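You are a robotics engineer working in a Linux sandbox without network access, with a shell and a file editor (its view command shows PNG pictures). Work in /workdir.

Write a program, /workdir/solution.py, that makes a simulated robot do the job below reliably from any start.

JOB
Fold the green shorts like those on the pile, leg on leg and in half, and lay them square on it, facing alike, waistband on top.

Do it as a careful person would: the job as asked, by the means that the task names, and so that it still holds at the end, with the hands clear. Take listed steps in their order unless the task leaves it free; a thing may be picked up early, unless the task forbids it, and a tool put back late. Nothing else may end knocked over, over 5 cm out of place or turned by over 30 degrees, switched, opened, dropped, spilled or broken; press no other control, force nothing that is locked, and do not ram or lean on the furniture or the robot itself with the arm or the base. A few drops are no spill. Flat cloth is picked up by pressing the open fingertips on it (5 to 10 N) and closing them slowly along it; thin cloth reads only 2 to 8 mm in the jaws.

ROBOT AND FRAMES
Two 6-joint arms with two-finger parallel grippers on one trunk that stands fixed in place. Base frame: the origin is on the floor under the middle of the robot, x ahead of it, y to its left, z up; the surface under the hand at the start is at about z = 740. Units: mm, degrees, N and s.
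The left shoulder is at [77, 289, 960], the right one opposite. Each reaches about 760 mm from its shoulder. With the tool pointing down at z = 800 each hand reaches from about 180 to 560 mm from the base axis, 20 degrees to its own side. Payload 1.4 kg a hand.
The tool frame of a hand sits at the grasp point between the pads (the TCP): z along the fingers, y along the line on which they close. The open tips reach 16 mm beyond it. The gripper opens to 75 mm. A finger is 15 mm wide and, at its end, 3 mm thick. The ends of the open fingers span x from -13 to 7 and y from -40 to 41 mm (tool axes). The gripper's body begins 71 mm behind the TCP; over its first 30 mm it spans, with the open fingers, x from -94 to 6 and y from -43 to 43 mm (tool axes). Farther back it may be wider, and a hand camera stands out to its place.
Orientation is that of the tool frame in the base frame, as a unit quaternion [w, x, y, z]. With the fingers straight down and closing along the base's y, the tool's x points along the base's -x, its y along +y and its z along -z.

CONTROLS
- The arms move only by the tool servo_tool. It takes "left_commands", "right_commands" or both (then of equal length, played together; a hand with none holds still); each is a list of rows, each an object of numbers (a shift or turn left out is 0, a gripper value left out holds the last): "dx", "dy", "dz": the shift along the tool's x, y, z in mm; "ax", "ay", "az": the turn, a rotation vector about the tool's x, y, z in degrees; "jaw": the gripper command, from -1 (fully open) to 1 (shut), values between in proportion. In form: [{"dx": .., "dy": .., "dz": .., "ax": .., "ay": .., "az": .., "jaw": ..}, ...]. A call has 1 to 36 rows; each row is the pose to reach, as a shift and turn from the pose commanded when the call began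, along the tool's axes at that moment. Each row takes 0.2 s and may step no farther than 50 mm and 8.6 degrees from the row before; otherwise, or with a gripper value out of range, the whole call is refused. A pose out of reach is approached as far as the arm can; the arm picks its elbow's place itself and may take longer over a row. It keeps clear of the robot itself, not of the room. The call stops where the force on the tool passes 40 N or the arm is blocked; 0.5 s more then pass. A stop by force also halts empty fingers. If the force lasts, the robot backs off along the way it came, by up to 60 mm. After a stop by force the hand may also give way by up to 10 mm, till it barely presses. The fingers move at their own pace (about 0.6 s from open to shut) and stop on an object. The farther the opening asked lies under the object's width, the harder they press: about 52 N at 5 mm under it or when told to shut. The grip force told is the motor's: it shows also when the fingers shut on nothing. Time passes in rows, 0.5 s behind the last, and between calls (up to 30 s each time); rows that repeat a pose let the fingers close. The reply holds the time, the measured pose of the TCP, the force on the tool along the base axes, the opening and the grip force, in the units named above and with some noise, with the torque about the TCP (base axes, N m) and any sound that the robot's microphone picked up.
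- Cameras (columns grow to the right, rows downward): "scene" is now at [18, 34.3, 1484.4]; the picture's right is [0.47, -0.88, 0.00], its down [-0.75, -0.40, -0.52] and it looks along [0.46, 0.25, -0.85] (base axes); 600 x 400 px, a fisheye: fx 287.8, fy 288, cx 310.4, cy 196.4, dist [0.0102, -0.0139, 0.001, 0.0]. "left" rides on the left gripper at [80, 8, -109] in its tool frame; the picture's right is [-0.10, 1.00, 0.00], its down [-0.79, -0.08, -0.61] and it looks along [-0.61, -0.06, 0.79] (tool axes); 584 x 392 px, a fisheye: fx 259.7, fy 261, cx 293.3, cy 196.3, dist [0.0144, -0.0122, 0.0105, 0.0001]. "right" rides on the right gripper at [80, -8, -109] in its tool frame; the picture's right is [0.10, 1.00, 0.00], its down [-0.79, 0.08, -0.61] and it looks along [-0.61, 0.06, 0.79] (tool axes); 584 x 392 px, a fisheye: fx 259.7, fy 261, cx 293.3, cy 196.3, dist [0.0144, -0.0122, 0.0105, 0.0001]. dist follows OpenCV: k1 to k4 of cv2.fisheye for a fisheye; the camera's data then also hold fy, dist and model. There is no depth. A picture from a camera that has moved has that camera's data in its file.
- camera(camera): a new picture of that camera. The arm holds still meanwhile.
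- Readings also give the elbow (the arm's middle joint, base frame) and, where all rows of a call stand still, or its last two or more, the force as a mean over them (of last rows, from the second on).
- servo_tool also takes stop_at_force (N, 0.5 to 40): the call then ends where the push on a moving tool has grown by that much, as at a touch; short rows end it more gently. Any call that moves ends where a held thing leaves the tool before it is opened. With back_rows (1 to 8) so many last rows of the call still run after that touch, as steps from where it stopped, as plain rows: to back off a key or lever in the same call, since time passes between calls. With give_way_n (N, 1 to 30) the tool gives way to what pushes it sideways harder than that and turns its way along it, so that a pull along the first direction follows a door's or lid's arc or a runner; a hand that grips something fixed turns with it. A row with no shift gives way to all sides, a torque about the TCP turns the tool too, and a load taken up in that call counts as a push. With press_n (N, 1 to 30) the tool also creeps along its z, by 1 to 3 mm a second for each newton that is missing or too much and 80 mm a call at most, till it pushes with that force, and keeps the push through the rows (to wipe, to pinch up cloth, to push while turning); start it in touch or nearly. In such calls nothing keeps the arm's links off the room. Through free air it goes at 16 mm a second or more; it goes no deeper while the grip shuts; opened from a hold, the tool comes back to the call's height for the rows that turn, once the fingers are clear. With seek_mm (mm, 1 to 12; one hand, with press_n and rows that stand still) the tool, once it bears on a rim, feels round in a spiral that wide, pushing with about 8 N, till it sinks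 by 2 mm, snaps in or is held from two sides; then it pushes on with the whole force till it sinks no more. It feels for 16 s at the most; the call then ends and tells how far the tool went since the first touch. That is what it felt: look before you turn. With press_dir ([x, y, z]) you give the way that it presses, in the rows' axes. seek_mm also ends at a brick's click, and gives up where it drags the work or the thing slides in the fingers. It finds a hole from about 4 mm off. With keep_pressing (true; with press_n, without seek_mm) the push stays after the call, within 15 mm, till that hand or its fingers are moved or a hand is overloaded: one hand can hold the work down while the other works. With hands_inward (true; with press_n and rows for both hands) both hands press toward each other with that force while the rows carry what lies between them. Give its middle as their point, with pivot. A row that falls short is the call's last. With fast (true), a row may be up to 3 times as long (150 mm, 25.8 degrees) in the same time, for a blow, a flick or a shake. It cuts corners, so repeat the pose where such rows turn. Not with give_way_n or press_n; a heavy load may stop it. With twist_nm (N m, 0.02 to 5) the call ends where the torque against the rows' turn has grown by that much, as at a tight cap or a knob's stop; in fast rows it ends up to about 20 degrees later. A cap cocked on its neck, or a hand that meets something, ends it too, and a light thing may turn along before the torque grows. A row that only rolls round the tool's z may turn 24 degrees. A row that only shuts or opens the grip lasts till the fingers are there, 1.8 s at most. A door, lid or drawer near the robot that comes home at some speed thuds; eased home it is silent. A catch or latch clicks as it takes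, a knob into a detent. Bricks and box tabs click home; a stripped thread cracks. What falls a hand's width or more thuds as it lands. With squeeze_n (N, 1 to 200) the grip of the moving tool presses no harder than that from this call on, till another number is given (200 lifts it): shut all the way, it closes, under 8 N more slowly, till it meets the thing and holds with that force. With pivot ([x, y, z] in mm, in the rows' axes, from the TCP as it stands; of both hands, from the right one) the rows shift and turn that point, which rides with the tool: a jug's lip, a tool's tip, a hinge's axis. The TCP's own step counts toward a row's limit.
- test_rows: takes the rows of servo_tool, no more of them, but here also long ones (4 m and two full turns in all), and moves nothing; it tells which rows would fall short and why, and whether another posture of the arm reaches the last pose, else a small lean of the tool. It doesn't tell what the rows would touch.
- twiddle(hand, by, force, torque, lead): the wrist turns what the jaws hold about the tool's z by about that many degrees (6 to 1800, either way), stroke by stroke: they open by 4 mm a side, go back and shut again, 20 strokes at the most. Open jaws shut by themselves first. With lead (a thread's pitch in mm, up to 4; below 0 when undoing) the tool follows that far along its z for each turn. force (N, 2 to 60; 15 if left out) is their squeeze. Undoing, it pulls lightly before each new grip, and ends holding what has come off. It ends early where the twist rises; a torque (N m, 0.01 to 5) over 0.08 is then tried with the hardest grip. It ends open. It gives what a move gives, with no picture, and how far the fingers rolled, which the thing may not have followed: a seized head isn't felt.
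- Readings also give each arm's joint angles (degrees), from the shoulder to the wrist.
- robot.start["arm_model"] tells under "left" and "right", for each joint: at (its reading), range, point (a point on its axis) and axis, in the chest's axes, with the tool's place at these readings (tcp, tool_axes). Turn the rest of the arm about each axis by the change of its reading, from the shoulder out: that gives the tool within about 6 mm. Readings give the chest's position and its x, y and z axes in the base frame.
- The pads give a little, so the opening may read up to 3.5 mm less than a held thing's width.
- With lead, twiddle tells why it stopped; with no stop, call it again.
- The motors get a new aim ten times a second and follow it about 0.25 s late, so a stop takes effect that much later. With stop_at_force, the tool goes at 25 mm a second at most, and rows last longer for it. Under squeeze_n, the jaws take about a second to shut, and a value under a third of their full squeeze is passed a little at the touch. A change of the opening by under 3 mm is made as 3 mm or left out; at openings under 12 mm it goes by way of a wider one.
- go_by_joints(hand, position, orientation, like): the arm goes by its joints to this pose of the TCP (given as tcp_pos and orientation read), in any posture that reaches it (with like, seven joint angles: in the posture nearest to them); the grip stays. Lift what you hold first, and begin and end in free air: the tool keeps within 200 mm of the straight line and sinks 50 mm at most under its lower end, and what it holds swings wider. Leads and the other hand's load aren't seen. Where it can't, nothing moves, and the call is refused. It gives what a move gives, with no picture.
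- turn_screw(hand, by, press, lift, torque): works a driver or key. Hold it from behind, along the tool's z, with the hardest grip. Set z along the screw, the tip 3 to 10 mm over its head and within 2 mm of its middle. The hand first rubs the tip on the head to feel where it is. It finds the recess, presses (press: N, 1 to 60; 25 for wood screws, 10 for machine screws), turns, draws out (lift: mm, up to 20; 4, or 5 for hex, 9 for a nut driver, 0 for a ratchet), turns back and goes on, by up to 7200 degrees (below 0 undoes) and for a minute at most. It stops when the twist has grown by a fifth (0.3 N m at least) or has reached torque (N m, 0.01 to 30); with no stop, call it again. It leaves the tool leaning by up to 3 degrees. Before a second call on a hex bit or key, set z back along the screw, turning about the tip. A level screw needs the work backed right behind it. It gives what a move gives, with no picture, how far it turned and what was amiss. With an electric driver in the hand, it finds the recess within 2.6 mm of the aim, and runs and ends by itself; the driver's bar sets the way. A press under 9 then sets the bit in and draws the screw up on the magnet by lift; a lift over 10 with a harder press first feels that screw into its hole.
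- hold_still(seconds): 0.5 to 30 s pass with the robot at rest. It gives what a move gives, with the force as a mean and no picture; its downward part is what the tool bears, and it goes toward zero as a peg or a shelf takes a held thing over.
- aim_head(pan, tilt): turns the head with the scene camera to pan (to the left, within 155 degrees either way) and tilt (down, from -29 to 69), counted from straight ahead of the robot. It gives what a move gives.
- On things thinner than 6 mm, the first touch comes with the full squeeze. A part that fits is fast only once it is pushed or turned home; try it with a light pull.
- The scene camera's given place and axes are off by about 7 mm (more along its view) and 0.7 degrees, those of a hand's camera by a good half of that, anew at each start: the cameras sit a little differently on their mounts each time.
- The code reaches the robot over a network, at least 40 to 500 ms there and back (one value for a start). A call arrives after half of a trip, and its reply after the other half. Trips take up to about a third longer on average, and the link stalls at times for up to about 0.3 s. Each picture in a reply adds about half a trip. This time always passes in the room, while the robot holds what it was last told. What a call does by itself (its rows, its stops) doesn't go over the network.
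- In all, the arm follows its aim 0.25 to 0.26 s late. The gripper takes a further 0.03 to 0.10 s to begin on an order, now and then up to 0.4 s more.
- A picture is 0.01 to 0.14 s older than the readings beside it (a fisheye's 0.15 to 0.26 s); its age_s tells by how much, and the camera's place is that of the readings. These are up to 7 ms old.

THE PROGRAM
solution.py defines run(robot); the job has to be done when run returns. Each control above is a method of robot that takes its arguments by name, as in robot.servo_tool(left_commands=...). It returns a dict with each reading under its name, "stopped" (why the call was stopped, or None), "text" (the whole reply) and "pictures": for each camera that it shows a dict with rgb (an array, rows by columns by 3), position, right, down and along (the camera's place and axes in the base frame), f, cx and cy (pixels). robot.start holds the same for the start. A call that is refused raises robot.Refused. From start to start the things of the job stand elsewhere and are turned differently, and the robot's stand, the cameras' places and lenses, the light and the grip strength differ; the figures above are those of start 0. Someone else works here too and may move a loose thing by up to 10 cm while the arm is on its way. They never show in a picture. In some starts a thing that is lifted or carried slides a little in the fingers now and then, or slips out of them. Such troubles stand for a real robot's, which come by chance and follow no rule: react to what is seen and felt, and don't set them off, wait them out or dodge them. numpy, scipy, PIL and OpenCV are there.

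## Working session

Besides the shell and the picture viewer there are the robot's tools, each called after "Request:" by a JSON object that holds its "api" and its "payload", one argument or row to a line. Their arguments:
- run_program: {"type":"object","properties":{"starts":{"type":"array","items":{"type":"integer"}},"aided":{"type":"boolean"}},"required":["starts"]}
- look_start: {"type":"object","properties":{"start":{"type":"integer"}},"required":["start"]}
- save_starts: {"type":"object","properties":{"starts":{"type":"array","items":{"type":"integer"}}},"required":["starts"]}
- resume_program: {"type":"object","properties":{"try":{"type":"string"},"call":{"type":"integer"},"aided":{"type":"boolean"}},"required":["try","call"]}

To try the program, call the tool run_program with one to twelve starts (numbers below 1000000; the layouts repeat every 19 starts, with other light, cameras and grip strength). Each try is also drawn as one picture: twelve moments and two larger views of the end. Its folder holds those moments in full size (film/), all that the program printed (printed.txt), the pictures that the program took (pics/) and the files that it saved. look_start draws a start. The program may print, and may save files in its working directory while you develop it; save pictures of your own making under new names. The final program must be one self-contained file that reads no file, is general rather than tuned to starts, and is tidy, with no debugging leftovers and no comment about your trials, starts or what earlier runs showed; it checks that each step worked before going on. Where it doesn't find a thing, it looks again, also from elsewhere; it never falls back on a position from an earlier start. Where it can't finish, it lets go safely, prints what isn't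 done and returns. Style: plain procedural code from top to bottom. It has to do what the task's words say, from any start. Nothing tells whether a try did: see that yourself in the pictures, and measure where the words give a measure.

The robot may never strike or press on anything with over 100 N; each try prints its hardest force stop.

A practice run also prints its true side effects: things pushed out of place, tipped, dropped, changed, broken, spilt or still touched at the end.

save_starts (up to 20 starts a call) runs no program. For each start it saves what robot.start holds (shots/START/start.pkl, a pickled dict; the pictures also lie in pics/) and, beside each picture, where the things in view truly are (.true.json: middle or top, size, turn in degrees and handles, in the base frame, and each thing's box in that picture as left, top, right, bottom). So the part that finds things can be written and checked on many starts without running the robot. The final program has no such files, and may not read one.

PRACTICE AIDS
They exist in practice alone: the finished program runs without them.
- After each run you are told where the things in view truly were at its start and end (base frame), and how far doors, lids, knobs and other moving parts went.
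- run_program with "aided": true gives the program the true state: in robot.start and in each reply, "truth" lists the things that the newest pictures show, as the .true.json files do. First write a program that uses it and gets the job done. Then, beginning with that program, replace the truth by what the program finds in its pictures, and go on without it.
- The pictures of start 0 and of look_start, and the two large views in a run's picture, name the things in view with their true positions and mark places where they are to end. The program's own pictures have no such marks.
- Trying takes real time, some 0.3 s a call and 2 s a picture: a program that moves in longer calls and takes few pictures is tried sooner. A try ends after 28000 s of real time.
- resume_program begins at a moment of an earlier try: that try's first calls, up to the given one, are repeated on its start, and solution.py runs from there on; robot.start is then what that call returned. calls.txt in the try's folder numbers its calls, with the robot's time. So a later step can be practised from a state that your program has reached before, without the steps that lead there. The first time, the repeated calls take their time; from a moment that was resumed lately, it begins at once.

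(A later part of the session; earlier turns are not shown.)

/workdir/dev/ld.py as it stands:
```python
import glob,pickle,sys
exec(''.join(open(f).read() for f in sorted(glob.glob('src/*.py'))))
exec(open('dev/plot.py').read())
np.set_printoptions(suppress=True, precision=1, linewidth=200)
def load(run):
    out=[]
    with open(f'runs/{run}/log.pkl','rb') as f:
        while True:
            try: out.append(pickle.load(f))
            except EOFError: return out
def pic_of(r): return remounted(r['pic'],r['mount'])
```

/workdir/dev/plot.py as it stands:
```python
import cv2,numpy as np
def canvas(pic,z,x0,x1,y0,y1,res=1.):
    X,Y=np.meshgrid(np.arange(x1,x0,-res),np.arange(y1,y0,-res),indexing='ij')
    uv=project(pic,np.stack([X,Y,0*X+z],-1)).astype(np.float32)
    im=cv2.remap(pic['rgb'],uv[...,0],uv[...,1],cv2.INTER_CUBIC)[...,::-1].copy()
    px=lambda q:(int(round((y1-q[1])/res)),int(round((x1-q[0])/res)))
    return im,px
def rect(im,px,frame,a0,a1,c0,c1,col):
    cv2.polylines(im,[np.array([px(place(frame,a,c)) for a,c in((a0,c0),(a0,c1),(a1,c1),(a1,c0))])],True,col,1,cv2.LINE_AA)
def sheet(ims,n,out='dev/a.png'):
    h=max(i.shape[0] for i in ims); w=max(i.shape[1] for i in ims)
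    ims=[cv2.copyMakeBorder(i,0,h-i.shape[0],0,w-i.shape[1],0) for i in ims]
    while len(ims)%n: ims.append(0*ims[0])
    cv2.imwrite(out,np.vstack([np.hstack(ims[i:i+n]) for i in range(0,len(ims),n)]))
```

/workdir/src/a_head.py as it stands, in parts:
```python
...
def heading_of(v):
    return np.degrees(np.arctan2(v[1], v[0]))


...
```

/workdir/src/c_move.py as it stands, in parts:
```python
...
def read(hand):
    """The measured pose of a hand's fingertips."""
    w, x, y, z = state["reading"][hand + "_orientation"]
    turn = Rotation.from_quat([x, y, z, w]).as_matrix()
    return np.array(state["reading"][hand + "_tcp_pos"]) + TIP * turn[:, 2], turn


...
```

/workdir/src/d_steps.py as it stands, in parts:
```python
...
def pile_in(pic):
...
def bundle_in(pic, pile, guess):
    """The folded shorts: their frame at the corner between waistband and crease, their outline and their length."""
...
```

```bash
cd /workdir && cat src/b_see.py; cat dev/build.py; cat dev/y4*; cat dev/variants.py; ls dev; ls
```

```text
# ---------------------------------------------------------------- pictures

def project(pic, points):
    d = np.asarray(points, float) - pic["position"]
    x, y = d @ pic["right"], d @ pic["down"]
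    r = np.hypot(x, y) + 1e-9
    t = np.arctan2(r, d @ pic["along"])
    t = t * np.polyval([*pic["dist"][::-1], 1], t ** 2)
    return np.stack([pic["cx"] + pic["f"] * t * x / r, pic["cy"] + pic["fy"] * t * y / r], -1)


def rays(pic, pixels):
    a, b = (pixels[..., 0] - pic["cx"]) / pic["f"], (pixels[..., 1] - pic["cy"]) / pic["fy"]
    t = bent = np.hypot(a, b) + 1e-9
    for _ in range(6):
        t = bent / np.polyval([*pic["dist"][::-1], 1], t ** 2)
    local = np.stack([a * np.sin(t) / bent, b * np.sin(t) / bent, np.cos(t)], -1)
    return local @ np.array([pic["right"], pic["down"], pic["along"]])


def on_plane(pic, pixels, z):
    d = rays(pic, pixels)
    return pic["position"] + d * ((z - pic["position"][2]) / np.minimum(d[..., 2], -1e-3))[..., None]


def remounted(pic, error):
    """The picture with its camera shifted by error[:3] and turned by error[3:], in the camera's axes."""
    axes = np.array([pic["right"], pic["down"], pic["along"]]).T
    right, down, along = (axes @ Rotation.from_rotvec(error[3:], degrees=True).as_matrix()).T
    return dict(pic, position=pic["position"] + axes @ error[:3], right=right, down=down, along=along)


def sample(image, pixels):
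    return map_coordinates(np.asarray(image, np.float32), [pixels[..., 1], pixels[..., 0]], order=1, mode="nearest")


def steepest(image, lines):
    """On each line of pixels: where the image rises most, and by how much."""
    rise = gaussian_filter1d(sample(image, lines), 3, axis=1, order=1, mode="nearest")
    return lines[np.arange(len(lines)), rise.argmax(1)], 10 * rise.max(1)


def tints(pic):
    """Greenness, warmth and lightness of each pixel, against the picture's own white."""
    rgb = cv2.GaussianBlur(pic["rgb"].astype(np.float32), (0, 0), 0.8) + 4
    pale = np.where(rgb.max(2) < 250, rgb.min(2), 0)
    r, g, b = np.log(rgb / np.median(rgb[pale >= np.percentile(pale, 92)], axis=0)).transpose(2, 0, 1)
    return (g - r) + 0.63 * (g - b), (g - b) - 0.63 * (g - r), np.exp((r + g + b) / 3)


def blobs(mask, share):
    """The connected parts of a mask that have at least this share of the largest one's area."""
    mask = cv2.morphologyEx(mask.astype(np.uint8), cv2.MORPH_OPEN, np.ones((3, 3), np.uint8))
    _, labels, stats, _ = cv2.connectedComponentsWithStats(mask)
    areas = np.append(0, stats[1:, cv2.CC_STAT_AREA])
    return (areas >= max(share * areas.max(), 60))[labels]


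def green_mask(pic):
    green, _, light = tints(pic)
    mask = (green > 0.16) & (light > 0.2)
    if mask.any():
        mask &= light > 0.5 * np.median(light[mask])
    return blobs(mask, 0.1)


def rim(mask, image, least):
    """The pixels, to a fraction, where the masked thing ends with a rise of the image."""
    contours = cv2.findContours(mask.astype(np.uint8), cv2.RETR_LIST, cv2.CHAIN_APPROX_NONE)[0]
    if not contours:
        return np.zeros((0, 2))
    at = np.vstack(contours)[:, 0]
    outward = -np.stack(np.gradient(cv2.GaussianBlur(mask.astype(np.float32), (0, 0), 1.5))[::-1], -1)[at[:, 1], at[:, 0]]
    outward /= np.linalg.norm(outward, axis=1, keepdims=True) + 1e-9
    pixels, rise = steepest(image, at[:, None] + outward[:, None] * np.arange(-2.5, 4, 0.25)[:, None])
    return pixels[rise > least * np.percentile(rise, 75)]


def green_rim(pic):
    rgb = pic["rgb"].astype(np.float32)
    return rim(green_mask(pic), rgb[..., 0] + rgb[..., 2], 0.25)


def head_error(pic):
    """How the head camera sits on its mount, from the edges of the robot's base plate."""
    front, back, side, top = PLATE.values()
    edges = [((front, y), (1, 0)) for y in np.linspace(-390, 390, 40)]
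    for s in (-1, 1):
        edges += [((back, s * y), (-1, 0)) for y in np.linspace(250, 390, 10)]
        edges += [((x, s * side), (0, s)) for x in (*np.linspace(-60, 10, 8), 122, 128, 134, 140)]
    points, normals = np.array([(*p, top) for p, _ in edges]), np.array([(*n, 0) for _, n in edges])
    error = np.zeros(6)
    for span in (24, 6):
        lines = project(remounted(pic, error), points[:, None] + normals[:, None] * np.arange(-span, span, 0.4)[:, None])
        pixels, _ = steepest(pic["rgb"].mean(2), lines)
        error = least_squares(lambda e: np.append(((on_plane(remounted(pic, e), pixels, top) - points) * normals).sum(1) / 1.5,
                                                  e / [4, 4, 8, 0.45, 0.45, 0.45]), error, loss="soft_l1").x
    return error


def outer_line(values):
    """Where the outermost dense row of these coordinates lies, and how many of them it holds."""
    grid = np.percentile(values, 98) + np.arange(-16, 3, 0.5)
    weight = np.exp(-0.5 * ((values - grid[:, None]) / 2.5) ** 2).sum(1)
    return grid[weight.argmax()], weight.max()


def corner_of(points, guess, span):
    """The frame at the square corner of an outline whose edges face about this heading and to the left of it."""
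    fits = [(outer_line(points @ unit(h)), outer_line(points @ unit(h + 90)), h) for h in guess + np.arange(-span, span, 0.5)]
    (far, _), (left, _), heading = max(fits, key=lambda f: f[0][1] + f[1][1])
    return far * unit(heading) + left * unit(heading + 90), heading


def pile_mask(pic):
    """The pile's top piece: warm-coloured, and lying on the table to the right."""
    green, warm, light = tints(pic)
    x, y, _ = on_plane(pic, np.stack(np.meshgrid(*map(np.arange, green.shape[::-1])), -1), TABLE + 2 * PIECE).transpose(2, 0, 1)
    near = (x > 130) & (x < 720) & (y < -150) & (y > -1000)
    ground = np.median(warm[near & (abs(green) < 0.1) & (warm < 0.2) & (light > 0.5)])
    mask = blobs((warm > ground + 0.13) & (abs(green) < 0.13) & (light > 0.35), 0)
    count, labels = cv2.connectedComponents(mask.astype(np.uint8))
    return blobs((np.bincount(labels[near], minlength=count) > 0.95 * np.bincount(labels.ravel()))[labels] & mask, 0.1)


def pile_outline(pic):
    rgb = pic["rgb"].astype(np.float32)
    return on_plane(pic, rim(pile_mask(pic), rgb[..., 2] - rgb[..., 0], 0.25), TABLE + PIECE + 2)


def draped_outline(pic, pile):
    """The outline of the folded shorts, which lie on the table, on the pile or across its edge."""
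    pixels = rim(green_mask(pic), -tints(pic)[0], 0.2)
    points = on_plane(pic, pixels, TABLE + 10)
    for share in np.linspace(0, 1, 17):
        higher = on_plane(pic, pixels, TABLE + 10 + 2 * PIECE * share)
        along, across = own(pile["frame"], higher)
        beside = np.hypot((abs(along) - pile["length"] / 2).clip(0), (abs(across) - pile["width"] / 2).clip(0))
        points[beside <= 60 * (1 - share)] = higher[beside <= 60 * (1 - share)]
    return points


def box_of(points, guess, span):
    """The frame at the middle of a folded garment's outline, with its length and width."""
    def straightness(heading):
        return sum(outer_line(points @ unit(heading + side))[1] for side in (0, 90, 180))
    heading = max(guess + np.arange(-span, span, 0.5), key=straightness)
    far, left, near = (outer_line(points @ unit(heading + side))[0] for side in (0, 90, 180))
    right = np.percentile(points @ unit(heading - 90), 99)
    return ((far - near) / 2 * unit(heading) + (left - right) / 2 * unit(heading + 90), heading), far + near, left + right


def leg_gap(points, frame, along):
    """The middle and width of the gap between the legs at this level; no width where none is seen."""
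    a, c = own(frame, points)
    c = np.sort(c[(abs(a - along) < 15) & (abs(c) < 70)])
    if len(c) < 6:
        return 0., 0.
    split = (c[1] + c[-2]) / 2
    left, right = np.median(c[c >= split]), np.median(c[c <= split])
    return (left + right) / 2, left - right


def open_shorts(pic):
    """Shorts that lie open: their frame at the middle of the waist, length, width, and the gap between the legs."""
    points = on_plane(pic, green_rim(pic), TABLE + 6)
    if len(points) < 150:
        return None
    heading = 0.
    for _ in range(2):
        left, right = (points[np.argmax(points @ unit(heading + side))] for side in (40, -40))
        heading = heading_of(left - right) - 90
    frame = (left + right) / 2, heading
    along, across = own(frame, points)
    length = -np.percentile(along[abs(across) < 130], 5)
    middle, gap = leg_gap(points, frame, HEM_GRIP - length)
    if not (350 < length < 650 and 280 < np.linalg.norm(left - right) < 520 and abs(heading) < 35):
        return None
    return {"frame": frame, "length": length, "width": np.ptp(across), "gap": gap,
            "hem": place(frame, HEM_GRIP - length, middle), "waist": place(frame, -WAIST_GRIP, 0)}


def slit_near(pic, frame):
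    """From a frame's origin to the point between the legs where the hems are pinched: along, across, and the gap there."""
    points = on_plane(pic, green_rim(pic), frame[0][2])
    along, across = own(frame, points)
    hems = along[(abs(abs(across) - 70) < 28) & (abs(along + HEM_GRIP) < 45)]
    if len(hems) < 10:
        return None
    return np.median(hems) + HEM_GRIP, *leg_gap(points, frame, -8)


def hem_edges(pic, frame):
    """How far ahead of a frame's origin the left and the right hem lie; nan for one that isn't seen."""
    along, across = own(frame, on_plane(pic, rim(green_mask(pic), -tints(pic)[0], 0.2), TABLE + 6))
    hems = [along[(abs(across - side) < 28) & (abs(along + TUG) < 60)] for side in (70, -70)]
    return np.array([np.median(hem) if len(hem) > 5 else np.nan for hem in hems])


def seam_offset(pic, frame, stretch, span):
    """How far to the left of a frame's origin a thin dark seam runs, over this stretch along it, or None."""
    along, across = np.meshgrid(np.arange(*stretch), np.arange(-span, span, 0.5), indexing="ij")
    grey = np.log(cv2.GaussianBlur(pic["rgb"].mean(2), (0, 0), 0.7) + 4)
    best = (0., None)
    for slant in np.arange(-0.3, 0.31, 0.02):
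        points = frame[0] + along[..., None] * unit(frame[1]) + (across + slant * along)[..., None] * unit(frame[1] + 90)
        profile = sample(grey, project(pic, points)).mean(0)
        depth = np.minimum(profile[:-14], profile[14:]) - profile[7:-7]
        best = max(best, (depth.max(), across[0, 7 + depth.argmax()]), key=lambda b: b[0])
    return best[1] if best[0] > 0.02 else None


def centre_seam(pic, frame):
    """How far to the left of a frame's origin the centre seam meets the waistband, or None."""
    band = seam_offset(pic, (frame[0], frame[1] - 90), (-60, 60), 60)
    return None if band is None else seam_offset(pic, (frame[0] + band * unit(frame[1]), frame[1]), (-24, -5), 35)


def hand_error(pic, pose):
    """How a hand's camera sits on its mount, from where it sees the tips of the open fingers."""
    tip, turn = pose
    light = tints(pic)[2]
    seen, expected = [], []
    for side in (-39.7, 39.7):
        x, y = np.meshgrid(np.arange(28, -25, -0.5), side + np.arange(-15, 15, 0.25), indexing="ij")
        pixels = project(pic, tip + np.stack([x, y, 0 * x], -1) @ turn.T)
        shade = sample(light, pixels)
        dark = shade < (np.percentile(shade, 3) + np.percentile(shade[:15], 20)) / 2
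        row = min(np.argmax(dark.sum(1) >= 8) + 2, len(dark) - 1)
        if row < 5 or not 6 <= dark[row].sum() <= 40:
            return None
        seen.append(pixels[row][dark[row]].mean(0))
        expected.append(tip + turn @ [4.3, side, 0])
    fit = least_squares(lambda e: np.append((project(remounted(pic, e), expected) - seen) / 0.8, e / [3, 3, 5, 0.3, 0.3, 0.3]), np.zeros(6))
    return fit.x if fit.cost < 12 else None


def tip_error(pic, tip, outline):
    """How far the fingertips truly lie from their reading: fits the hand's view of the cloth to the head's outline of it."""
    sights = rays(pic, green_rim(pic))
    sights = sights[sights[:, 2] < -0.4][::3]
    if len(sights) < 40:
        return None
    joined = np.linalg.norm(np.diff(outline, axis=0), axis=1) < 10
    edge = cKDTree(np.linspace(outline[:-1][joined], outline[1:][joined], 6, endpoint=False).reshape(-1, 3))

    def distances(error):
        turn = Rotation.from_rotvec(error[3:], degrees=True).as_matrix()
        eye, d = tip + error[:3] + turn @ (pic["position"] - tip), sights @ turn.T
        return edge.query(eye + d * ((outline[0, 2] - eye[2]) / d[:, 2])[:, None])[0] * sights[:, 2] ** 2

    error = np.zeros(6)
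    for scale in (10, 4, 1.5):
        error = least_squares(lambda e: np.append(np.sqrt(np.log1p((distances(e) / scale) ** 2)) * 0.5, e / [10, 10, 5, 3, 3, 3]),
                              error, x_scale=[3, 3, 3, 1, 1, 1], max_nfev=25).x
    return error if np.median(distances(error)) < 2.5 else None
# build.py [final | RUN CALL EXP] : builds solution.py
import sys,glob,pickle,re
src=''.join(open(f).read() for f in sorted(glob.glob('src/*.py')))
if sys.argv[1:2]!=['final']:
    stages=[n for n in ('get_ready','crimp_seam','take_hems','fold_leg_on_leg','lay_leg_on_leg','flatten_crease','flatten_bundle','fold_in_half','lay_on_pile','check_result','nudge') if f'def {n}(' in src]
    traced=[n for n in ('head_error','hand_error','open_shorts','slit_near','hem_edges','centre_seam','seam_offset','leg_on_leg_in','pile_in','tip_error','bundle_in','tow_plan','pile_shift','misfit_on') if f'def {n}(' in src]
    src+=f'\nSTAGES={stages}\nTRACED={traced}\nRESUME=None\n'
    if len(sys.argv)==2:
        src+=open(f'dev/{sys.argv[1]}.py').read()
    if len(sys.argv)>3:
        m=pickle.load(open(f'runs/{sys.argv[1]}/marks.pkl','rb'))[int(sys.argv[2])]
        print('resume before',m[0])
        src+=f'RESUME=({sys.argv[2]},{m[1]!r})\n'+open(f'dev/{sys.argv[3]}.py').read()
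    src=src.replace('#VARIANTS#',open('dev/variants.py').read())
    src+=open('dev/tail.py').read()
open('solution.py','w').write(src)
compile(src,'solution.py','exec')
import os
_START = int(re.search(r"start(\d+)", os.getcwd()).group(1))
#VARIANTS#
globals().update(VARIANTS.get(_START, {}))
_get_ready = get_ready
def get_ready():
    print("V", VARIANTS.get(_START, {}))
    _get_ready()
VARIANTS = {1: dict(FOLD_SLANT=0.03), 6: dict(FOLD_SLANT=0.07), 9: dict(FOLD_SLANT=0.11), 10: dict(FOLD_SLANT=0.07)}
a.png
b.png
build.py
c.png
cal.pkl
cal.py
col.py
dry.py
e1.py
e10.py
e11.py
e12.py
e13.py
e14.py
e15.py
e16.py
e17.py
e18.py
e19.py
e2.py
e20.py
e21.py
e22.py
e23.py
e24.py
e3.py
e4.py
e5.py
e6.py
e7.py
e8.py
e9.py
f1.py
f2.py
f3.py
f4.py
f5.py
fa.py
fin.py
g.py
h1.py
hp.py
hv.py
hw.py
hz.py
k1.py
kin.py
last.py
ld.py
lib0.py
lib1.py
m_right.png
m_scene.png
mk.py
mk12.sh
montage.py
ov.py
p1.py
p2.py
p3.py
p4.py
pair.py
plot.py
pre.py
raw.py
sc.py
show.py
sk.py
slack.py
stg.py
t.py
t2.py
t3.py
tail.py
tf.py
top.py
tr.py
tw.py
tw2.py
v1.py
v2.py
variants.py
x1.py
x10.py
x12.in
x12.py
x13.py
x14.py
x15.py
x2.py
x3.py
x4.py
x5.py
x6.py
x7.py
x8.py
x9.py
y1.py
y2.py
y3.py
y4.py
dev
pics
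runs
shots
solution.py
src
start0
```

```bash
cd /workdir && cat dev/tail.py dev/fin.py dev/g.py dev/x3.py; ls runs | tail -8; ls runs/084_start6
```

```text
# ---- development logging
import pickle as _pk, time as _tm
np.set_printoptions(suppress=True, precision=1, linewidth=200)
_LOG = []
_print = print
def print(*a):
    with open("log.txt", "a") as f: _print(*a, file=f)
    if str(a[0]).startswith(("Not done", "Done", "!")): _print(*a)
_MARKS = {}
_CALLS = [0]

class _Spy:
    def __init__(self, robot):
        self._r = robot; self.start = robot.start; self.Refused = robot.Refused; self.truth = {}
    def __getattr__(self, name):
        def call(**k):
            t = _tm.time()
            if _CALLS[0] not in _MARKS:
                _MARKS[_CALLS[0]] = (state.get("stage"), _pk.dumps(([], {k: v for k, v in state.items() if k not in ("robot", "reading")})))
                _pk.dump(_MARKS, open("marks.pkl", "wb"))
            try:
                r = getattr(self._r, name)(**k)
            except self._r.Refused as e:
                print("   REFUSED", name, e); raise
            _CALLS[0] += 1
            if name == "camera":
                cam = k["camera"]
                _LOG.append(dict(n=_CALLS[0], stage=state.get("stage"), cam=cam, pic=r["pictures"][cam], truth=r.get("truth"), mount=state["mount"][cam].copy(),
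                                 reading={a: b for a, b in state["reading"].items() if a not in ("pictures", "text", "truth", "arm_model")}))
                msg = ""
                for x in r.get("truth") or []:
                    d = {a: np.array(b).round().astype(int).tolist() for a, b in x.items() if a in ("own_corners", "neck", "top_z", "centre", "yaw")}
                    if self.truth.get(x["name"]) != d: msg += f"\n        TRUTH {x['name']} {d}"
                    self.truth[x["name"]] = d
                print(f"{_CALLS[0]:4d} look#{len(_LOG)-1} {cam}{msg}")
                with open("log.pkl", "ab") as f: _pk.dump(_LOG[-1], f)
            elif name != "aim_head":
                hs = [h for h in HANDS if h + "_commands" in k or k.get("hand") == h]
                old, state["reading"] = state["reading"], r
                out = []
                for h in hs:
                    p, R = read(h)
                    e = Rotation.from_matrix(R @ DOWN).as_euler("ZYX", degrees=True) * [1, -1, 1]
                    out.append(f"{h[0].upper()} {p.round().astype(int)} {e.round().astype(int)} F={np.round(r[h+'_force']).astype(int)} M={R[:,0] @ r[h+'_moment']:.2f} w={r[h+'_width']} g={r[h+'_grip_force']:.0f}")
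                state["reading"] = old
                odd = [l for l in r["text"].split("\n") if l and not l.startswith(("left_", "right_", "clock", "chest", "head", "left joints allow", "right joints allow"))]
                print(f"{_CALLS[0]:4d} {name[:5]} t={r['clock']} [{_tm.time()-t:.0f}s]", " | ".join(out), r["stopped"] or "", ("TEXT " + " ".join(odd)[:300]) if odd else "")
            return r
        return call

def _short(v):
    if isinstance(v, dict): return {k: _short(x) for k, x in v.items() if k not in ("outline", "rgb")}
    if isinstance(v, (tuple, list)): return [_short(x) for x in v]
    if isinstance(v, np.ndarray) and v.size > 9: return "."
    if isinstance(v, (np.ndarray, float, np.floating)): return np.round(v, 1).tolist()
    return v

def _trace(name, stage=False):
    f = globals()[name]
    def g(*a, **k):
        if stage:
            state["stage"] = name
            _MARKS[_CALLS[0]] = (name, _pk.dumps(([x for x in a if not callable(x)], {k: v for k, v in state.items() if k not in ("robot", "reading")})))
            _pk.dump(_MARKS, open("marks.pkl", "wb"))
            print("=====", name, "after call", _CALLS[0])
        r = f(*a, **k)
        if name == "tow_plan": print("      plan from", _short(a), "dist", round(r[1]), "end", _short(r[0][-1]))
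        elif not stage: print("     ", name, _short(r))
        return r
    globals()[name] = g

for _n in STAGES: _trace(_n, True)
for _n in TRACED: _trace(_n)
_run = run

def run(robot):
    spy = _Spy(robot)
    if RESUME is None:
        return _run(spy)
    _CALLS[0] = RESUME[0]
    args, saved = _pk.loads(RESUME[1])
    state.update({"adrift": set(), **saved}, robot=spy, reading=robot.start)
    if "left_tcp_pos" not in robot.start:
        state["reading"] = spy.hold_still(seconds=0.5)
    try:
        resumed(*args)
    except (Failed, robot.Refused) as trouble:
        print("Not done:", trouble)


def snap(*cams):
    for c in cams: look(c)
# fin.py RUNPREFIX ncols : last head picture round the pile, with the pile's true outline
exec(open('dev/ld.py').read())
ims=[]; n=int(sys.argv[2])
for pre in sys.argv[1].split(','):
  for d in sorted(glob.glob(f'runs/{pre}*')):
    L=[r for r in load(d[5:]) if r['cam']=='scene']
    r=L[-1]; T={t['name']:t for q in L for t in q['truth'] or []}
    tops=[t for k,t in T.items() if k.startswith('folded')]
    if tops:
        b=max(tops,key=lambda t:t['centre'][2]); fr=(np.array(b['centre'],float),b['yaw']+90)
    else:
        fr=pile_in(pic_of(L[1]))['frame']
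    c=fr[0]
    im,px=canvas(pic_of(r),782,c[0]-220,c[0]+220,c[1]-230,c[1]+230,460/(1900//n))
    im=np.clip(im*(215/np.percentile(im,90)),0,255).astype(np.uint8)
    rect(im,px,fr,-139,139,-158.5,158.5,(255,0,255))
    if 'green shorts' in T:
        t=T['green shorts']
        for q,col in zip([*t['own_corners'],t['neck'],*t['corners'][:2]],[(255,0,0),(0,0,255),(0,0,255),(255,0,0),(0,255,255),(255,255,255),(255,255,255)]): cv2.circle(im,px(q),3,col,1,cv2.LINE_AA)
        Q=np.array(own(fr,np.array([*t['own_corners'],t['neck'],*t['corners']],float))).T
        f=lambda q:' '.join(f'({a:.0f},{c:.0f})' for a,c in q)
        a,c=own(fr,on_plane(pic_of(r),rim(green_mask(pic_of(r)),-tints(pic_of(r))[0],0.2),780))
        print(d[5:],'mid',f([own(fr,np.array(t['centre'],float))]),'hems',f(Q[:2]),'waist',f(Q[2:5]),'fold',f(Q[5:7]),f'L {np.ptp(Q[:,0]):.0f} W {np.ptp(Q[:,1]):.0f} seen a {a.min():.0f}..{a.max():.0f} c {c.min():.0f}..{c.max():.0f} top',t['top_z'])
    cv2.putText(im,d[5:],(4,14),0,0.5,(0,0,255),1); ims.append(im)
sheet(ims,n)
# g.py RUN ncols idx.. : whole pictures, brightened
exec(open('dev/ld.py').read())
L=load(sys.argv[1]); n=int(sys.argv[2]); ims=[]
for i in [int(a) for a in sys.argv[3:]] or range(len(L)):
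    im=L[i]['pic']['rgb'][:,:,::-1]
    if L[i]['cam']=='scene': im=im[40:280,110:470]
    else: im=im[:300,67:517]
    im=cv2.resize(im,(1900//n,1900//n*2//3),interpolation=cv2.INTER_CUBIC); im=np.clip((im-15.)*1.6,0,255).astype(np.uint8)
    cv2.putText(im,f"#{i} c{L[i]['n']} {L[i]['cam']}",(4,14),0,0.5,(0,0,255),1); ims.append(im)
sheet(ims,n)
def resumed(*a):
    flatten_crease(294)
    folded = find(leg_on_leg_in, "the shorts, folded leg on leg")
    pile = find(pile_in, "the pile")
    fold_in_half(folded, pile["length"] - 18, pile["width"])
    lay_on_pile(pile)
    look("scene")
083_start13
083_start2
083_start40
083_start51
084_start1
084_start10
084_start6
084_start9
calls.txt
film
film.png
log.pkl
log.txt
marks.pkl
pics
printed.txt
solution.py
```

```bash
cd /workdir && for s in 1 6 9; do echo == $s; grep -n -E "=====|bundle_in|tow_plan|pile_in|leg_on_leg_in|tip_error" runs/084_start$s/log.txt | cut -c1-260 | tail -34; done
```

```text
== 1
1:===== get_ready after call 0
9:===== fold_leg_on_leg after call 3
20:===== crimp_seam after call 10
41:===== take_hems after call 24
98:===== lay_leg_on_leg after call 66
104:===== flatten_crease after call 71
107:      leg_on_leg_in {'frame': [[688.5, 329.4, 0.0], 6.5], 'length': 475.8, 'width': 291.8}
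118:      leg_on_leg_in {'frame': [[700.3, 334.4, 0.0], 0.5], 'length': 466.6, 'width': 303.8}
126:      leg_on_leg_in {'frame': [[698.2, 337.1, 0.0], 1.0], 'length': 467.9, 'width': 302.9}
128:      pile_in {'frame': [[384.7, -611.9, 0.0], 8.0], 'length': 269.5, 'width': 298.8}
129:===== fold_in_half after call 88
133:      tip_error [-3.6, -9.3, 3.2, 2.5, -0.2, -1.1]
137:      tip_error [3.9, -2.4, -11.4, -2.4, 0.6, 1.8]
153:===== lay_on_pile after call 109
156:      bundle_in {'frame': [[485.0, 133.7, 0.0], 20.0], 'length': 250.4}
161:      bundle_in {'frame': [[397.8, 21.1, 0.0], 69.7], 'length': 255.0}
167:      bundle_in {'frame': [[507.2, -88.6, 0.0], 58.9], 'length': 260.6}
172:      bundle_in {'frame': [[571.7, -159.2, 0.0], 29.1], 'length': 255.5}
179:      bundle_in {'frame': [[560.7, -245.8, 0.0], 20.0], 'length': 255.9}
184:      bundle_in {'frame': [[519.4, -306.7, 0.0], 22.1], 'length': 250.8}
189:      bundle_in {'frame': [[507.0, -332.2, 0.0], 22.1], 'length': 252.7}
194:      bundle_in {'frame': [[497.9, -363.9, 0.0], 20.1], 'length': 251.6}
199:      bundle_in {'frame': [[502.1, -391.7, 0.0], 16.7], 'length': 265.2}
204:      bundle_in {'frame': [[488.2, -430.5, 0.0], 13.1], 'length': 268.3}
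209:      bundle_in {'frame': [[489.0, -442.6, 0.0], 9.9], 'length': 265.8}
217:      bundle_in {'frame': [[486.0, -449.8, 0.0], 8.9], 'length': 266.1}
218:===== flatten_bundle after call 135
== 6
1:===== get_ready after call 0
9:===== fold_leg_on_leg after call 3
12:===== crimp_seam after call 4
38:===== take_hems after call 21
84:===== lay_leg_on_leg after call 53
90:===== flatten_crease after call 58
93:      leg_on_leg_in {'frame': [[682.5, 328.0, 0.0], 6.0], 'length': 476.5, 'width': 307.1}
104:      leg_on_leg_in {'frame': [[694.4, 334.3, 0.0], 0.0], 'length': 472.0, 'width': 322.1}
113:      leg_on_leg_in {'frame': [[689.7, 337.8, 0.0], 1.0], 'length': 469.3, 'width': 317.4}
115:      pile_in {'frame': [[397.4, -582.2, 0.0], -14.0], 'length': 269.5, 'width': 300.5}
116:===== fold_in_half after call 76
120:      tip_error [1.9, -2.4, 5.7, -0.9, -0.7, 0.1]
124:      tip_error [-0.3, -7.4, 0.3, -0.2, 2.3, -2.0]
144:===== lay_on_pile after call 101
147:      bundle_in {'frame': [[480.6, 156.5, 0.0], 21.5], 'length': 269.3}
152:      bundle_in {'frame': [[381.1, 23.3, 0.0], 80.2], 'length': 274.6}
158:      bundle_in {'frame': [[523.9, -66.4, 0.0], 61.9], 'length': 273.3}
163:      bundle_in {'frame': [[613.5, -174.1, 0.0], 39.3], 'length': 270.8}
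170:      bundle_in {'frame': [[661.0, -250.8, 0.0], 19.8], 'length': 266.3}
175:      bundle_in {'frame': [[676.3, -313.1, 0.0], 4.6], 'length': 266.4}
180:      bundle_in {'frame': [[660.6, -379.5, 0.0], -7.2], 'length': 263.4}
185:      bundle_in {'frame': [[636.9, -404.8, 0.0], -7.9], 'length': 260.2}
190:      bundle_in {'frame': [[612.4, -428.3, 0.0], -10.5], 'length': 251.9}
195:      bundle_in {'frame': [[591.0, -437.7, 0.0], -10.3], 'length': 246.8}
200:      bundle_in {'frame': [[622.0, -475.8, 0.0], -12.5], 'length': 304.3}
205:      bundle_in {'frame': [[570.9, -508.8, 0.0], -17.9], 'length': 274.5}
213:      bundle_in {'frame': [[563.4, -516.5, 0.0], -18.9], 'length': 276.0}
214:===== flatten_bundle after call 129
== 9
1:===== get_ready after call 0
9:===== fold_leg_on_leg after call 3
20:===== crimp_seam after call 10
41:===== take_hems after call 24
97:===== lay_leg_on_leg after call 63
103:===== flatten_crease after call 68
106:      leg_on_leg_in {'frame': [[686.4, 320.2, 0.0], 5.5], 'length': 484.1, 'width': 300.1}
117:      leg_on_leg_in {'frame': [[696.9, 326.6, 0.0], 0.0], 'length': 471.9, 'width': 319.0}
125:      leg_on_leg_in {'frame': [[693.4, 332.1, 0.0], 1.5], 'length': 474.7, 'width': 312.8}
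127:      pile_in {'frame': [[403.9, -722.0, 0.0], 26.5], 'length': 271.7, 'width': 300.4}
128:===== fold_in_half after call 85
132:      tip_error [2.9, -4.0, 6.2, 2.5, 2.5, 0.0]
136:      tip_error [5.7, -8.3, -6.5, -3.4, 3.9, -2.4]
154:===== lay_on_pile after call 108
157:      bundle_in {'frame': [[470.2, 168.5, 0.0], 26.0], 'length': 269.9}
162:      bundle_in {'frame': [[423.7, 4.4, 0.0], 48.0], 'length': 260.4}
167:      bundle_in {'frame': [[461.3, -139.2, 0.0], 45.7], 'length': 260.0}
174:      bundle_in {'frame': [[487.9, -228.5, 0.0], 36.3], 'length': 260.4}
180:      bundle_in {'frame': [[487.5, -315.0, 0.0], 31.4], 'length': 261.7}
185:      bundle_in {'frame': [[485.1, -368.1, 0.0], 30.3], 'length': 267.0}
190:      bundle_in {'frame': [[466.3, -422.9, 0.0], 36.3], 'length': 260.7}
195:      bundle_in {'frame': [[485.3, -452.7, 0.0], 28.9], 'length': 261.5}
200:      bundle_in {'frame': [[484.2, -488.0, 0.0], 26.2], 'length': 255.5}
205:      bundle_in {'frame': [[485.3, -513.8, 0.0], 26.8], 'length': 262.3}
210:      bundle_in {'frame': [[492.5, -523.1, 0.0], 24.9], 'length': 265.5}
215:      bundle_in {'frame': [[492.5, -533.7, 0.0], 25.0], 'length': 267.2}
223:      bundle_in {'frame': [[488.9, -534.8, 0.0], 26.0], 'length': 266.9}
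224:===== flatten_bundle after call 136
```

```bash
cd /workdir && sed -n 144,225p runs/084_start6/log.txt | cut -c1-250; cat dev/tw2.py dev/tw.py dev/ld.py
```

```text
===== lay_on_pile after call 101
 102 look#20 scene
        TRUTH green shorts {'centre': [386, -26, 751], 'top_z': 806, 'own_corners': [[519, -145, 750], [482, -197, 744], [550, -37, 766], [544, 2, 744]], 'neck': [493, 139, 759]}
      bundle_in {'frame': [[480.6, 156.5, 0.0], 21.5], 'length': 269.3}
      plan from [[336.4, -168.8, 0.0], 21.5, [263.9, -655.6, 0.0], -14.0] dist 934 end [[263.6, -657.1, 0.0], -13.4]
 103 servo t=228.3 [35s] R [ 576 -247  836] [-6  9 23] F=[-6  0 -2] M=0.00 w=4.2 g=40  TEXT stops so far: 1, the hardest at 40 N
 104 look#21 scene
        TRUTH green shorts {'centre': [487, -153, 759], 'top_z': 866, 'own_corners': [[658, -101, 750], [687, -157, 745], [582, -19, 762], [544, -5, 743]], 'neck': [403, 21, 759]}
      bundle_in {'frame': [[381.1, 23.3, 0.0], 80.2], 'length': 274.6}
      plan from [[575.7, -246.9, 0.0], 80.2, [286.6, -648.9, 0.0], -14.0] dist 651 end [[285.6, -651.5, 0.0], -13.0]
 105 servo t=231.8 [26s] R [ 620 -392  835] [-29  18  23] F=[0 1 0] M=0.01 w=4.2 g=40  TEXT stops so far: 1, the hardest at 40 N
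 106 look#22 scene
        TRUTH green shorts {'centre': [569, -267, 759], 'top_z': 865, 'own_corners': [[748, -273, 750], [760, -331, 747], [704, -172, 761], [670, -144, 743]], 'neck': [547, -77, 761]}
        TRUTH radio {'centre': [787, -702, 836], 'yaw': -98}
      bundle_in {'frame': [[523.9, -66.4, 0.0], 61.9], 'length': 273.3}
      plan from [[620.0, -391.9, 0.0], 61.9, [277.9, -646.8, 0.0], -14.0] dist 480 end [[277.0, -649.5, 0.0], -13.0]
 107 servo t=235.2 [30s] R [ 581 -520  832] [-48  15  24] F=[ 1  0 -2] M=-0.05 w=4.2 g=40  TEXT stops so far: 1, the hardest at 40 N
 108 look#23 scene
        TRUTH green shorts {'centre': [581, -376, 759], 'top_z': 861, 'own_corners': [[744, -448, 749], [733, -507, 745], [740, -338, 763], [720, -300, 743]], 'neck': [630, -191, 761]}
      bundle_in {'frame': [[613.5, -174.1, 0.0], 39.3], 'length': 270.8}
      plan from [[581.4, -519.6, 0.0], 39.3, [273.9, -655.2, 0.0], -14.0] dist 347 end [[273.6, -657.0, 0.0], -13.2]
 109 servo t=238.2 [27s] R [ 509 -570  828] [-70   0  24] F=[ 3 -2 -1] M=-0.05 w=4.2 g=39  TEXT stops so far: 1, the hardest at 40 N
 110 look#24 scene
        TRUTH green shorts {'centre': [565, -427, 763], 'top_z': 854, 'own_corners': [[683, -554, 748], [657, -597, 743], [724, -455, 761], [721, -407, 743]], 'neck': [678, -277, 762]}
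        TRUTH radio volume knob {'centre': [729, -746, 796]}
        TRUTH radio tuning knob {'centre': [722, -792, 796]}
      bundle_in {'frame': [[661.0, -250.8, 0.0], 19.8], 'length': 266.3}
      plan from [[508.6, -570.3, 0.0], 17.8, [272.3, -665.8, 0.0], -14.0] dist 259 end [[272.3, -666.7, 0.0], -13.6]
 111 servo t=240.8 [22s] R [ 444 -581  835] [-86   0  25] F=[ 3 -2 -1] M=0.03 w=4.2 g=39  TEXT stops so far: 1, the hardest at 40 N
 112 look#25 scene
        TRUTH green shorts {'centre': [539, -457, 769], 'top_z': 861, 'own_corners': [[618, -610, 746], [587, -643, 745], [679, -530, 758], [693, -479, 744]], 'neck': [686, -345, 764]}
      bundle_in {'frame': [[676.3, -313.1, 0.0], 4.6], 'length': 266.4}
      plan from [[443.9, -581.1, 0.0], 2.6, [271.1, -665.1, 0.0], -14.0] dist 194 end [[271.2, -665.6, 0.0], -13.8]
 113 servo t=243.2 [21s] R [ 383 -598  830] [-96   0  25] F=[ 2  1 -2] M=-0.05 w=4.2 g=40  TEXT stops so far: 1, the hardest at 40 N
 114 look#26 scene
        TRUTH green shorts {'centre': [503, -490, 775], 'top_z': 857, 'own_corners': [[548, -652, 744], [522, -678, 751], [623, -588, 751], [646, -540, 742]], 'neck': [668, -409, 761]}
      bundle_in {'frame': [[660.6, -379.5, 0.0], -7.2], 'length': 263.4}
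      plan from [[383.3, -598.0, 0.0], -9.2, [275.6, -668.9, 0.0], -14.0] dist 129 end [[275.5, -669.0, 0.0], -13.8]
 115 servo t=245.2 [16s] R [ 357 -618  823] [-100    0   25] F=[ 2  1 -2] M=0.03 w=4.2 g=39  TEXT stops so far: 1, the hardest at 40 N
 116 look#27 scene
        TRUTH green shorts {'centre': [480, -512, 777], 'top_z': 850, 'own_corners': [[532, -675, 760], [502, -700, 757], [600, -612, 752], [621, -563, 741]], 'neck': [647, -433, 760]}
      bundle_in {'frame': [[636.9, -404.8, 0.0], -7.9], 'length': 260.2}
      plan from [[357.1, -618.5, 0.0], -9.9, [276.0, -667.9, 0.0], -14.0] dist 95 end [[276.1, -668.0, 0.0], -13.9]
 117 servo t=247.2 [19s] R [ 331 -636  816] [-101    1   26] F=[1 2 1] M=-0.00 w=4.2 g=39  TEXT stops so far: 1, the hardest at 40 N
 118 look#28 scene
        TRUTH green shorts {'centre': [460, -530, 779], 'top_z': 843, 'own_corners': [[509, -696, 765], [479, -719, 761], [578, -633, 752], [598, -584, 741]], 'neck': [628, -454, 758]}
      bundle_in {'frame': [[612.4, -428.3, 0.0], -10.5], 'length': 251.9}
      plan from [[331.0, -635.6, 0.0], -12.5, [283.3, -674.1, 0.0], -14.0] dist 63 end [[281.6, -672.4, 0.0], -13.5]
 119 servo t=249.2 [18s] R [ 313 -653  797] [-100    0   26] F=[1 4 0] M=-0.05 w=4.2 g=39  TEXT stops so far: 1, the hardest at 40 N
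 120 look#29 scene
        TRUTH green shorts {'centre': [445, -544, 779], 'top_z': 824, 'own_corners': [[497, -708, 769], [468, -730, 765], [565, -647, 756], [584, -596, 742]], 'neck': [614, -467, 762]}
      bundle_in {'frame': [[591.0, -437.7, 0.0], -10.3], 'length': 246.8}
      plan from [[312.7, -653.1, 0.0], -10.3, [278.6, -671.5, 0.0], -14.0] dist 40 end [[276.5, -669.3, 0.0], -13.5]
 121 servo t=251.2 [15s] R [ 276 -675  798] [-103    1   27] F=[1 2 0] M=-0.03 w=4.2 g=39  TEXT stops so far: 1, the hardest at 40 N
 122 look#30 scene
        TRUTH green shorts {'centre': [414, -572, 781], 'top_z': 824, 'own_corners': [[459, -739, 771], [429, -761, 767], [534, -683, 775], [559, -630, 755]], 'neck': [588, -504, 789]}
      bundle_in {'frame': [[622.0, -475.8, 0.0], -12.5], 'length': 304.3}
      plan from [[275.7, -674.7, 0.0], -12.5, [218.9, -664.4, 0.0], -14.0] dist 41 end [[235.5, -684.2, 0.0], -17.4]
 123 servo t=253.2 [16s] R [ 238 -686  795] [-107    0   27] F=[2 2 1] M=-0.03 w=4.2 g=39  TEXT stops so far: 1, the hardest at 40 N
 124 look#31 scene
        TRUTH green shorts {'centre': [384, -592, 781], 'top_z': 820, 'own_corners': [[417, -764, 772], [386, -780, 752], [496, -712, 782], [529, -663, 774]], 'neck': [562, -537, 794]}
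      bundle_in {'frame': [[570.9, -508.8, 0.0], -17.9], 'length': 274.5}
      plan from [[238.2, -685.8, 0.0], -17.9, [250.5, -674.1, 0.0], -14.0] dist 0 end [[238.2, -685.8, 0.0], -17.9]
 125 servo t=255.3 [18s] R [ 234 -689  800] [-107    1   14] F=[1 4 0] M=-0.13 w=4.2 g=39  TEXT stops so far: 1, the hardest at 40 N
 126 servo t=256.5 [12s] R [ 231 -690  799] [-107    2   13] F=[0 2 1] M=-0.05 w=36.3 g=0  TEXT stops so far: 1, the hardest at 40 N
 127 servo t=258.2 [14s] R [ 211 -677  874] [-108    0   12] F=[ 0 -1  0] M=-0.03 w=36.3 g=0  TEXT stops so far: 1, the hardest at 40 N
 128 servo t=260.2 [3s] R [  90 -587 1007] [-75   1   0] F=[ 0  1 -2] M=-0.01 w=75.0 g=0  TEXT stops so far: 1, the hardest at 40 N
 129 look#32 scene
        TRUTH green shorts {'centre': [377, -596, 780], 'top_z': 807, 'own_corners': [[408, -767, 769], [382, -771, 741], [488, -717, 781], [522, -669, 776]], 'neck': [556, -543, 795]}
      bundle_in {'frame': [[563.4, -516.5, 0.0], -18.9], 'length': 276.0}
===== flatten_bundle after call 129
 130 servo t=264.5 [4s] R [ 531 -528  865] [-19  16  -2] F=[-4  3  0] M=0.02 w=16.3 g=0  TEXT stops so far: 1, the hardest at 40 N
 131 servo t=273.0 [73s] R [ 368 -467  778] [-20   1  -1] F=[ 1  1 10] M=0.07 w=15.2 g=0  TEXT stops so far: 1, the hardest at 40 N
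 132 servo t=276.9 [31s] R [ 310 -446  828] [-19   0  -1] F=[ 0  0 -2] M=0.01 w=15.6 g=0  TEXT stops so far: 1, the hardest at 40 N
 133 servo t=280.1 [5s] R [ 289 -500  856] [-109    2    0] F=[ 2  0 -1] M=-0.00 w=15.6 g=0  TEXT stops so far: 1, the hardest at 40 N
 134 servo t=288.2 [49s] R [ 228 -653  776] [-110    1   -1] F=[ 1 -1  7] M=-0.07 w=15.6 g=0  TEXT stops so far: 1, the hardest at 40 N
 135 servo t=289.7 [11s] R [ 233 -653  829] [-109    1    0] F=[-1  2  0] M=0.01 w=15.6 g=0  TEXT stops so far: 1, the hardest at 40 N
 136 servo t=291.7 [2s] R [  85 -585 1009] [-75   1  -1] F=[0 0 0] M=0.00 w=75.0 g=0  TEXT stops so far: 1, the hardest at 40 N
 137 look#33 scene
        TRUTH green shorts {'centre': [375, -595, 780], 'top_z': 798, 'own_corners': [[408, -767, 771], [382, -771, 741], [482, -716, 786], [519, -669, 777]], 'neck': [553, -540, 791]}
exec(open('dev/ld.py').read())
piles=[(399,-588,12),(385,-619,8),(407,-653,-2),(368,-527,5),(426,-542,-13),(395,-586,-14),(448,-529,9),(405,-728,26),(424,-669,25),(364,-491,-22),(440,-484,-3),(440,-690,-25),(440,-480,-25)]
def sim(p,rng,draw=None):
    D=-128+rng.normal()*2.5; A=200+rng.normal()*15; bias=rng.normal()*1.2; kick=-6+rng.normal()*3
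    pf=(np.array([p[0],p[1],0.]),p[2]); goal=place(pf,-120,-112,0); tip=np.array([321,-157,0.]); h=18.; togo=1000; n=0; smax=0
    for n in range(16):
        path,dist=tow_plan(tip,h+rng.normal()*0.6+bias*(40<togo<280),goal,p[2])
        if dist<7: break
        count=int(np.ceil(len(path)/4))
        for i,(q,_) in enumerate(path[:count]):
            togo=dist*(1-(i+1)/len(path))
            if i==count-1: q=q+np.append(rng.normal(size=2)*2.5,0)
            dv=(q-tip)/6
            for _ in range(6):
                ds=np.linalg.norm(dv); h+=np.degrees(ds*np.sin(np.radians(heading_of(dv)-h-D))/A); tip=tip+dv
                if 200<togo<330: h+=kick*ds/130
            if draw is not None: draw.append((tip,h))
    c=place((tip,h),120,112,0); e=own(pf,c)
    return e[0],e[1],h-p[2],n
for W0,W1,W2,W3,W4 in eval(sys.argv[1]):
    rng=np.random.default_rng(0); tr=[[] for p in piles]
    R=np.array([[sim(p,rng,t if k==0 else None) for k in range(2)] for p,t in zip(piles,tr)])
    worst=np.maximum(abs(R[...,0]),abs(R[...,1]))+2.6*abs(R[...,2])
    print((W0,W1,W2,W3,W4),'rms',np.sqrt((R[:-2]**2).mean((0,1))),'worst per pile',worst.max(1).round())
im=np.full((4*400,4*400,3),255,np.uint8)
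for i,(p,t) in enumerate(zip(piles,tr)):
    px=lambda p:(int(i%4*400+(100-p[1])/2.5),int(i//4*400+(950-p[0])/2.5))
    rect(im,px,(np.array([p[0],p[1],0.]),p[2]),-139,139,-158,158,(0,0,255)); cv2.circle(im,px((800,-650)),40,(0,0,180),2)
    for k,(q,h) in enumerate(t):
        cv2.circle(im,px(q),2,(255,0,0),-1)
        if k%4==3 or k==len(t)-1: rect(im,px,(q,h),-19,259,-40,265,(0,150,0))
cv2.imwrite('dev/a.png',im)
exec(open('dev/lib0.py').read()); exec(open('dev/lib1.py').read())
np.set_printoptions(suppress=True,precision=0,linewidth=200)
piles=[(399,-588,12),(385,-619,8),(407,-653,-2),(420,-612,13),(368,-527,5),(426,-542,-13),(395,-586,-14),(420,-514,13),(448,-529,9),(405,-728,26),(424,-669,25),(433,-636,4),(364,-491,-22),(440,-484,-3),(440,-690,-25),(440,-480,-25)]
im=np.full((4*400,4*400,3),255,np.uint8)
def plan(P, psi, Pf, psif, L=220., most=48.):
    d = np.linalg.norm(Pf - P)
    n = 12
    def res(v):
        way = tow_path(P, psi, v[:-1], v[-1], L)
        far = [max(0, np.linalg.norm(p - BASE["right"]) - 560) for p, _ in way]
        return np.r_[way[-1][0] - Pf, 4 * (way[-1][1] - psif), v[:-1] * 0.04*np.linspace(1,4,n), np.diff(v[:-1]) * 0.05, far]
    s = least_squares(res, np.r_[np.zeros(n), d], bounds=([-most] * n + [0], [most] * n + [2000]), x_scale=[10] * n + [50])
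    return tow_path(P, psi, s.x[:-1], s.x[-1], L), s.x
for i,(x,y,th) in enumerate(piles):
    c=np.array([x,y,0.]); Pf=own(c,th,-135,-100)[:2]
    way,v=plan(np.array([335.,-160]),19-132,Pf,th-132,most=58)
    print((x,y,th),v,way[-1][0]-Pf,round(way[-1][1]-th+132,1))
    px=lambda p:(int(i%4*400+(100-p[1])/2.5),int(i//4*400+(950-p[0])/2.5))
    def box(c,th,col): cv2.polylines(im,[np.array([px(own(c,th,a,l)) for a,l in((139,158),(139,-40),(70,-158),(-139,-130),(-139,158))])],True,col,1)
    box(c,th,(0,0,255)); cv2.circle(im,px((800,-650)),40,(0,0,180),2); cv2.circle(im,px((60,-300)),5,(0,0,0),2)
    for k,(p,psi) in enumerate(way):
        cv2.circle(im,px(p),2,(255,0,0),-1)
        if k%3==2: box(own(np.r_[p,0],psi+132,135,100),psi+132,(0,150,0))
cv2.imwrite('dev/a.png',im)
import glob,pickle,sys
exec(''.join(open(f).read() for f in sorted(glob.glob('src/*.py'))))
exec(open('dev/plot.py').read())
np.set_printoptions(suppress=True, precision=1, linewidth=200)
def load(run):
    out=[]
    with open(f'runs/{run}/log.pkl','rb') as f:
        while True:
            try: out.append(pickle.load(f))
            except EOFError: return out
def pic_of(r): return remounted(r['pic'],r['mount'])
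```

```bash
cd /workdir && cat dev/plot.py; cat > dev/b1.py <<'EOF'
# b1.py RUN ncols idx.. : top views with the bundle's measured outline/frame and the truth
exec(open('dev/ld.py').read())
L=load(sys.argv[1]); n=int(sys.argv[2]); ims=[]
T={t['name']:t for q in L for t in q['truth'] or []}
pile=pile_in(pic_of([r for r in L if r['stage']=='flatten_crease' and r['cam']=='scene'][-1]))
b=max([t for k,t in T.items() if k.startswith('folded')],key=lambda t:t['centre'][2]); fr=(np.array(b['centre'],float),b['yaw']+90)
for i in map(int,sys.argv[3:]):
    r=L[i]; pic=pic_of(r); t=[t for t in r['truth'] if t['name']=='green shorts'][0]
    c=np.array(t['centre'])
    im,px=canvas(pic,775,c[0]-260,c[0]+260,c[1]-260,c[1]+260,520/(1900//n))
    im=np.clip(im*(215/np.percentile(im,90)),0,255).astype(np.uint8)
    rect(im,px,fr,-139,139,-158.5,158.5,(255,0,255))
    Q=np.array([*t['own_corners'],t['neck'],*t['corners']],float)
    for q,col in zip(Q,[(255,0,0),(0,0,255),(0,0,255),(255,0,0),(0,255,255),(255,255,255),(255,255,255)]): cv2.circle(im,px(q),4,col,1,cv2.LINE_AA)
    g=heading_of(Q[4]-Q[2])-90
    B=bundle_in(pic,pile,g)
    if B:
        for p in B['outline']: cv2.circle(im,px(p),1,(0,255,0),-1)
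        rect(im,px,B['frame'],-B['length'],0,-305,0,(255,255,0))
    cv2.putText(im,f"#{i} true h {g:.1f} seen {B['frame'][1]:.1f}",(4,14),0,0.5,(0,0,255),1); ims.append(im)
sheet(ims,n)
EOF
python3 dev/b1.py 084_start6 4 20 24 26 27 28 29 30 31
```

```text
import cv2,numpy as np
def canvas(pic,z,x0,x1,y0,y1,res=1.):
    X,Y=np.meshgrid(np.arange(x1,x0,-res),np.arange(y1,y0,-res),indexing='ij')
    uv=project(pic,np.stack([X,Y,0*X+z],-1)).astype(np.float32)
    im=cv2.remap(pic['rgb'],uv[...,0],uv[...,1],cv2.INTER_CUBIC)[...,::-1].copy()
    px=lambda q:(int(round((y1-q[1])/res)),int(round((x1-q[0])/res)))
    return im,px
def rect(im,px,frame,a0,a1,c0,c1,col):
    cv2.polylines(im,[np.array([px(place(frame,a,c)) for a,c in((a0,c0),(a0,c1),(a1,c1),(a1,c0))])],True,col,1,cv2.LINE_AA)
def sheet(ims,n,out='dev/a.png'):
    h=max(i.shape[0] for i in ims); w=max(i.shape[1] for i in ims)
    ims=[cv2.copyMakeBorder(i,0,h-i.shape[0],0,w-i.shape[1],0) for i in ims]
    while len(ims)%n: ims.append(0*ims[0])
    cv2.imwrite(out,np.vstack([np.hstack(ims[i:i+n]) for i in range(0,len(ims),n)]))
```

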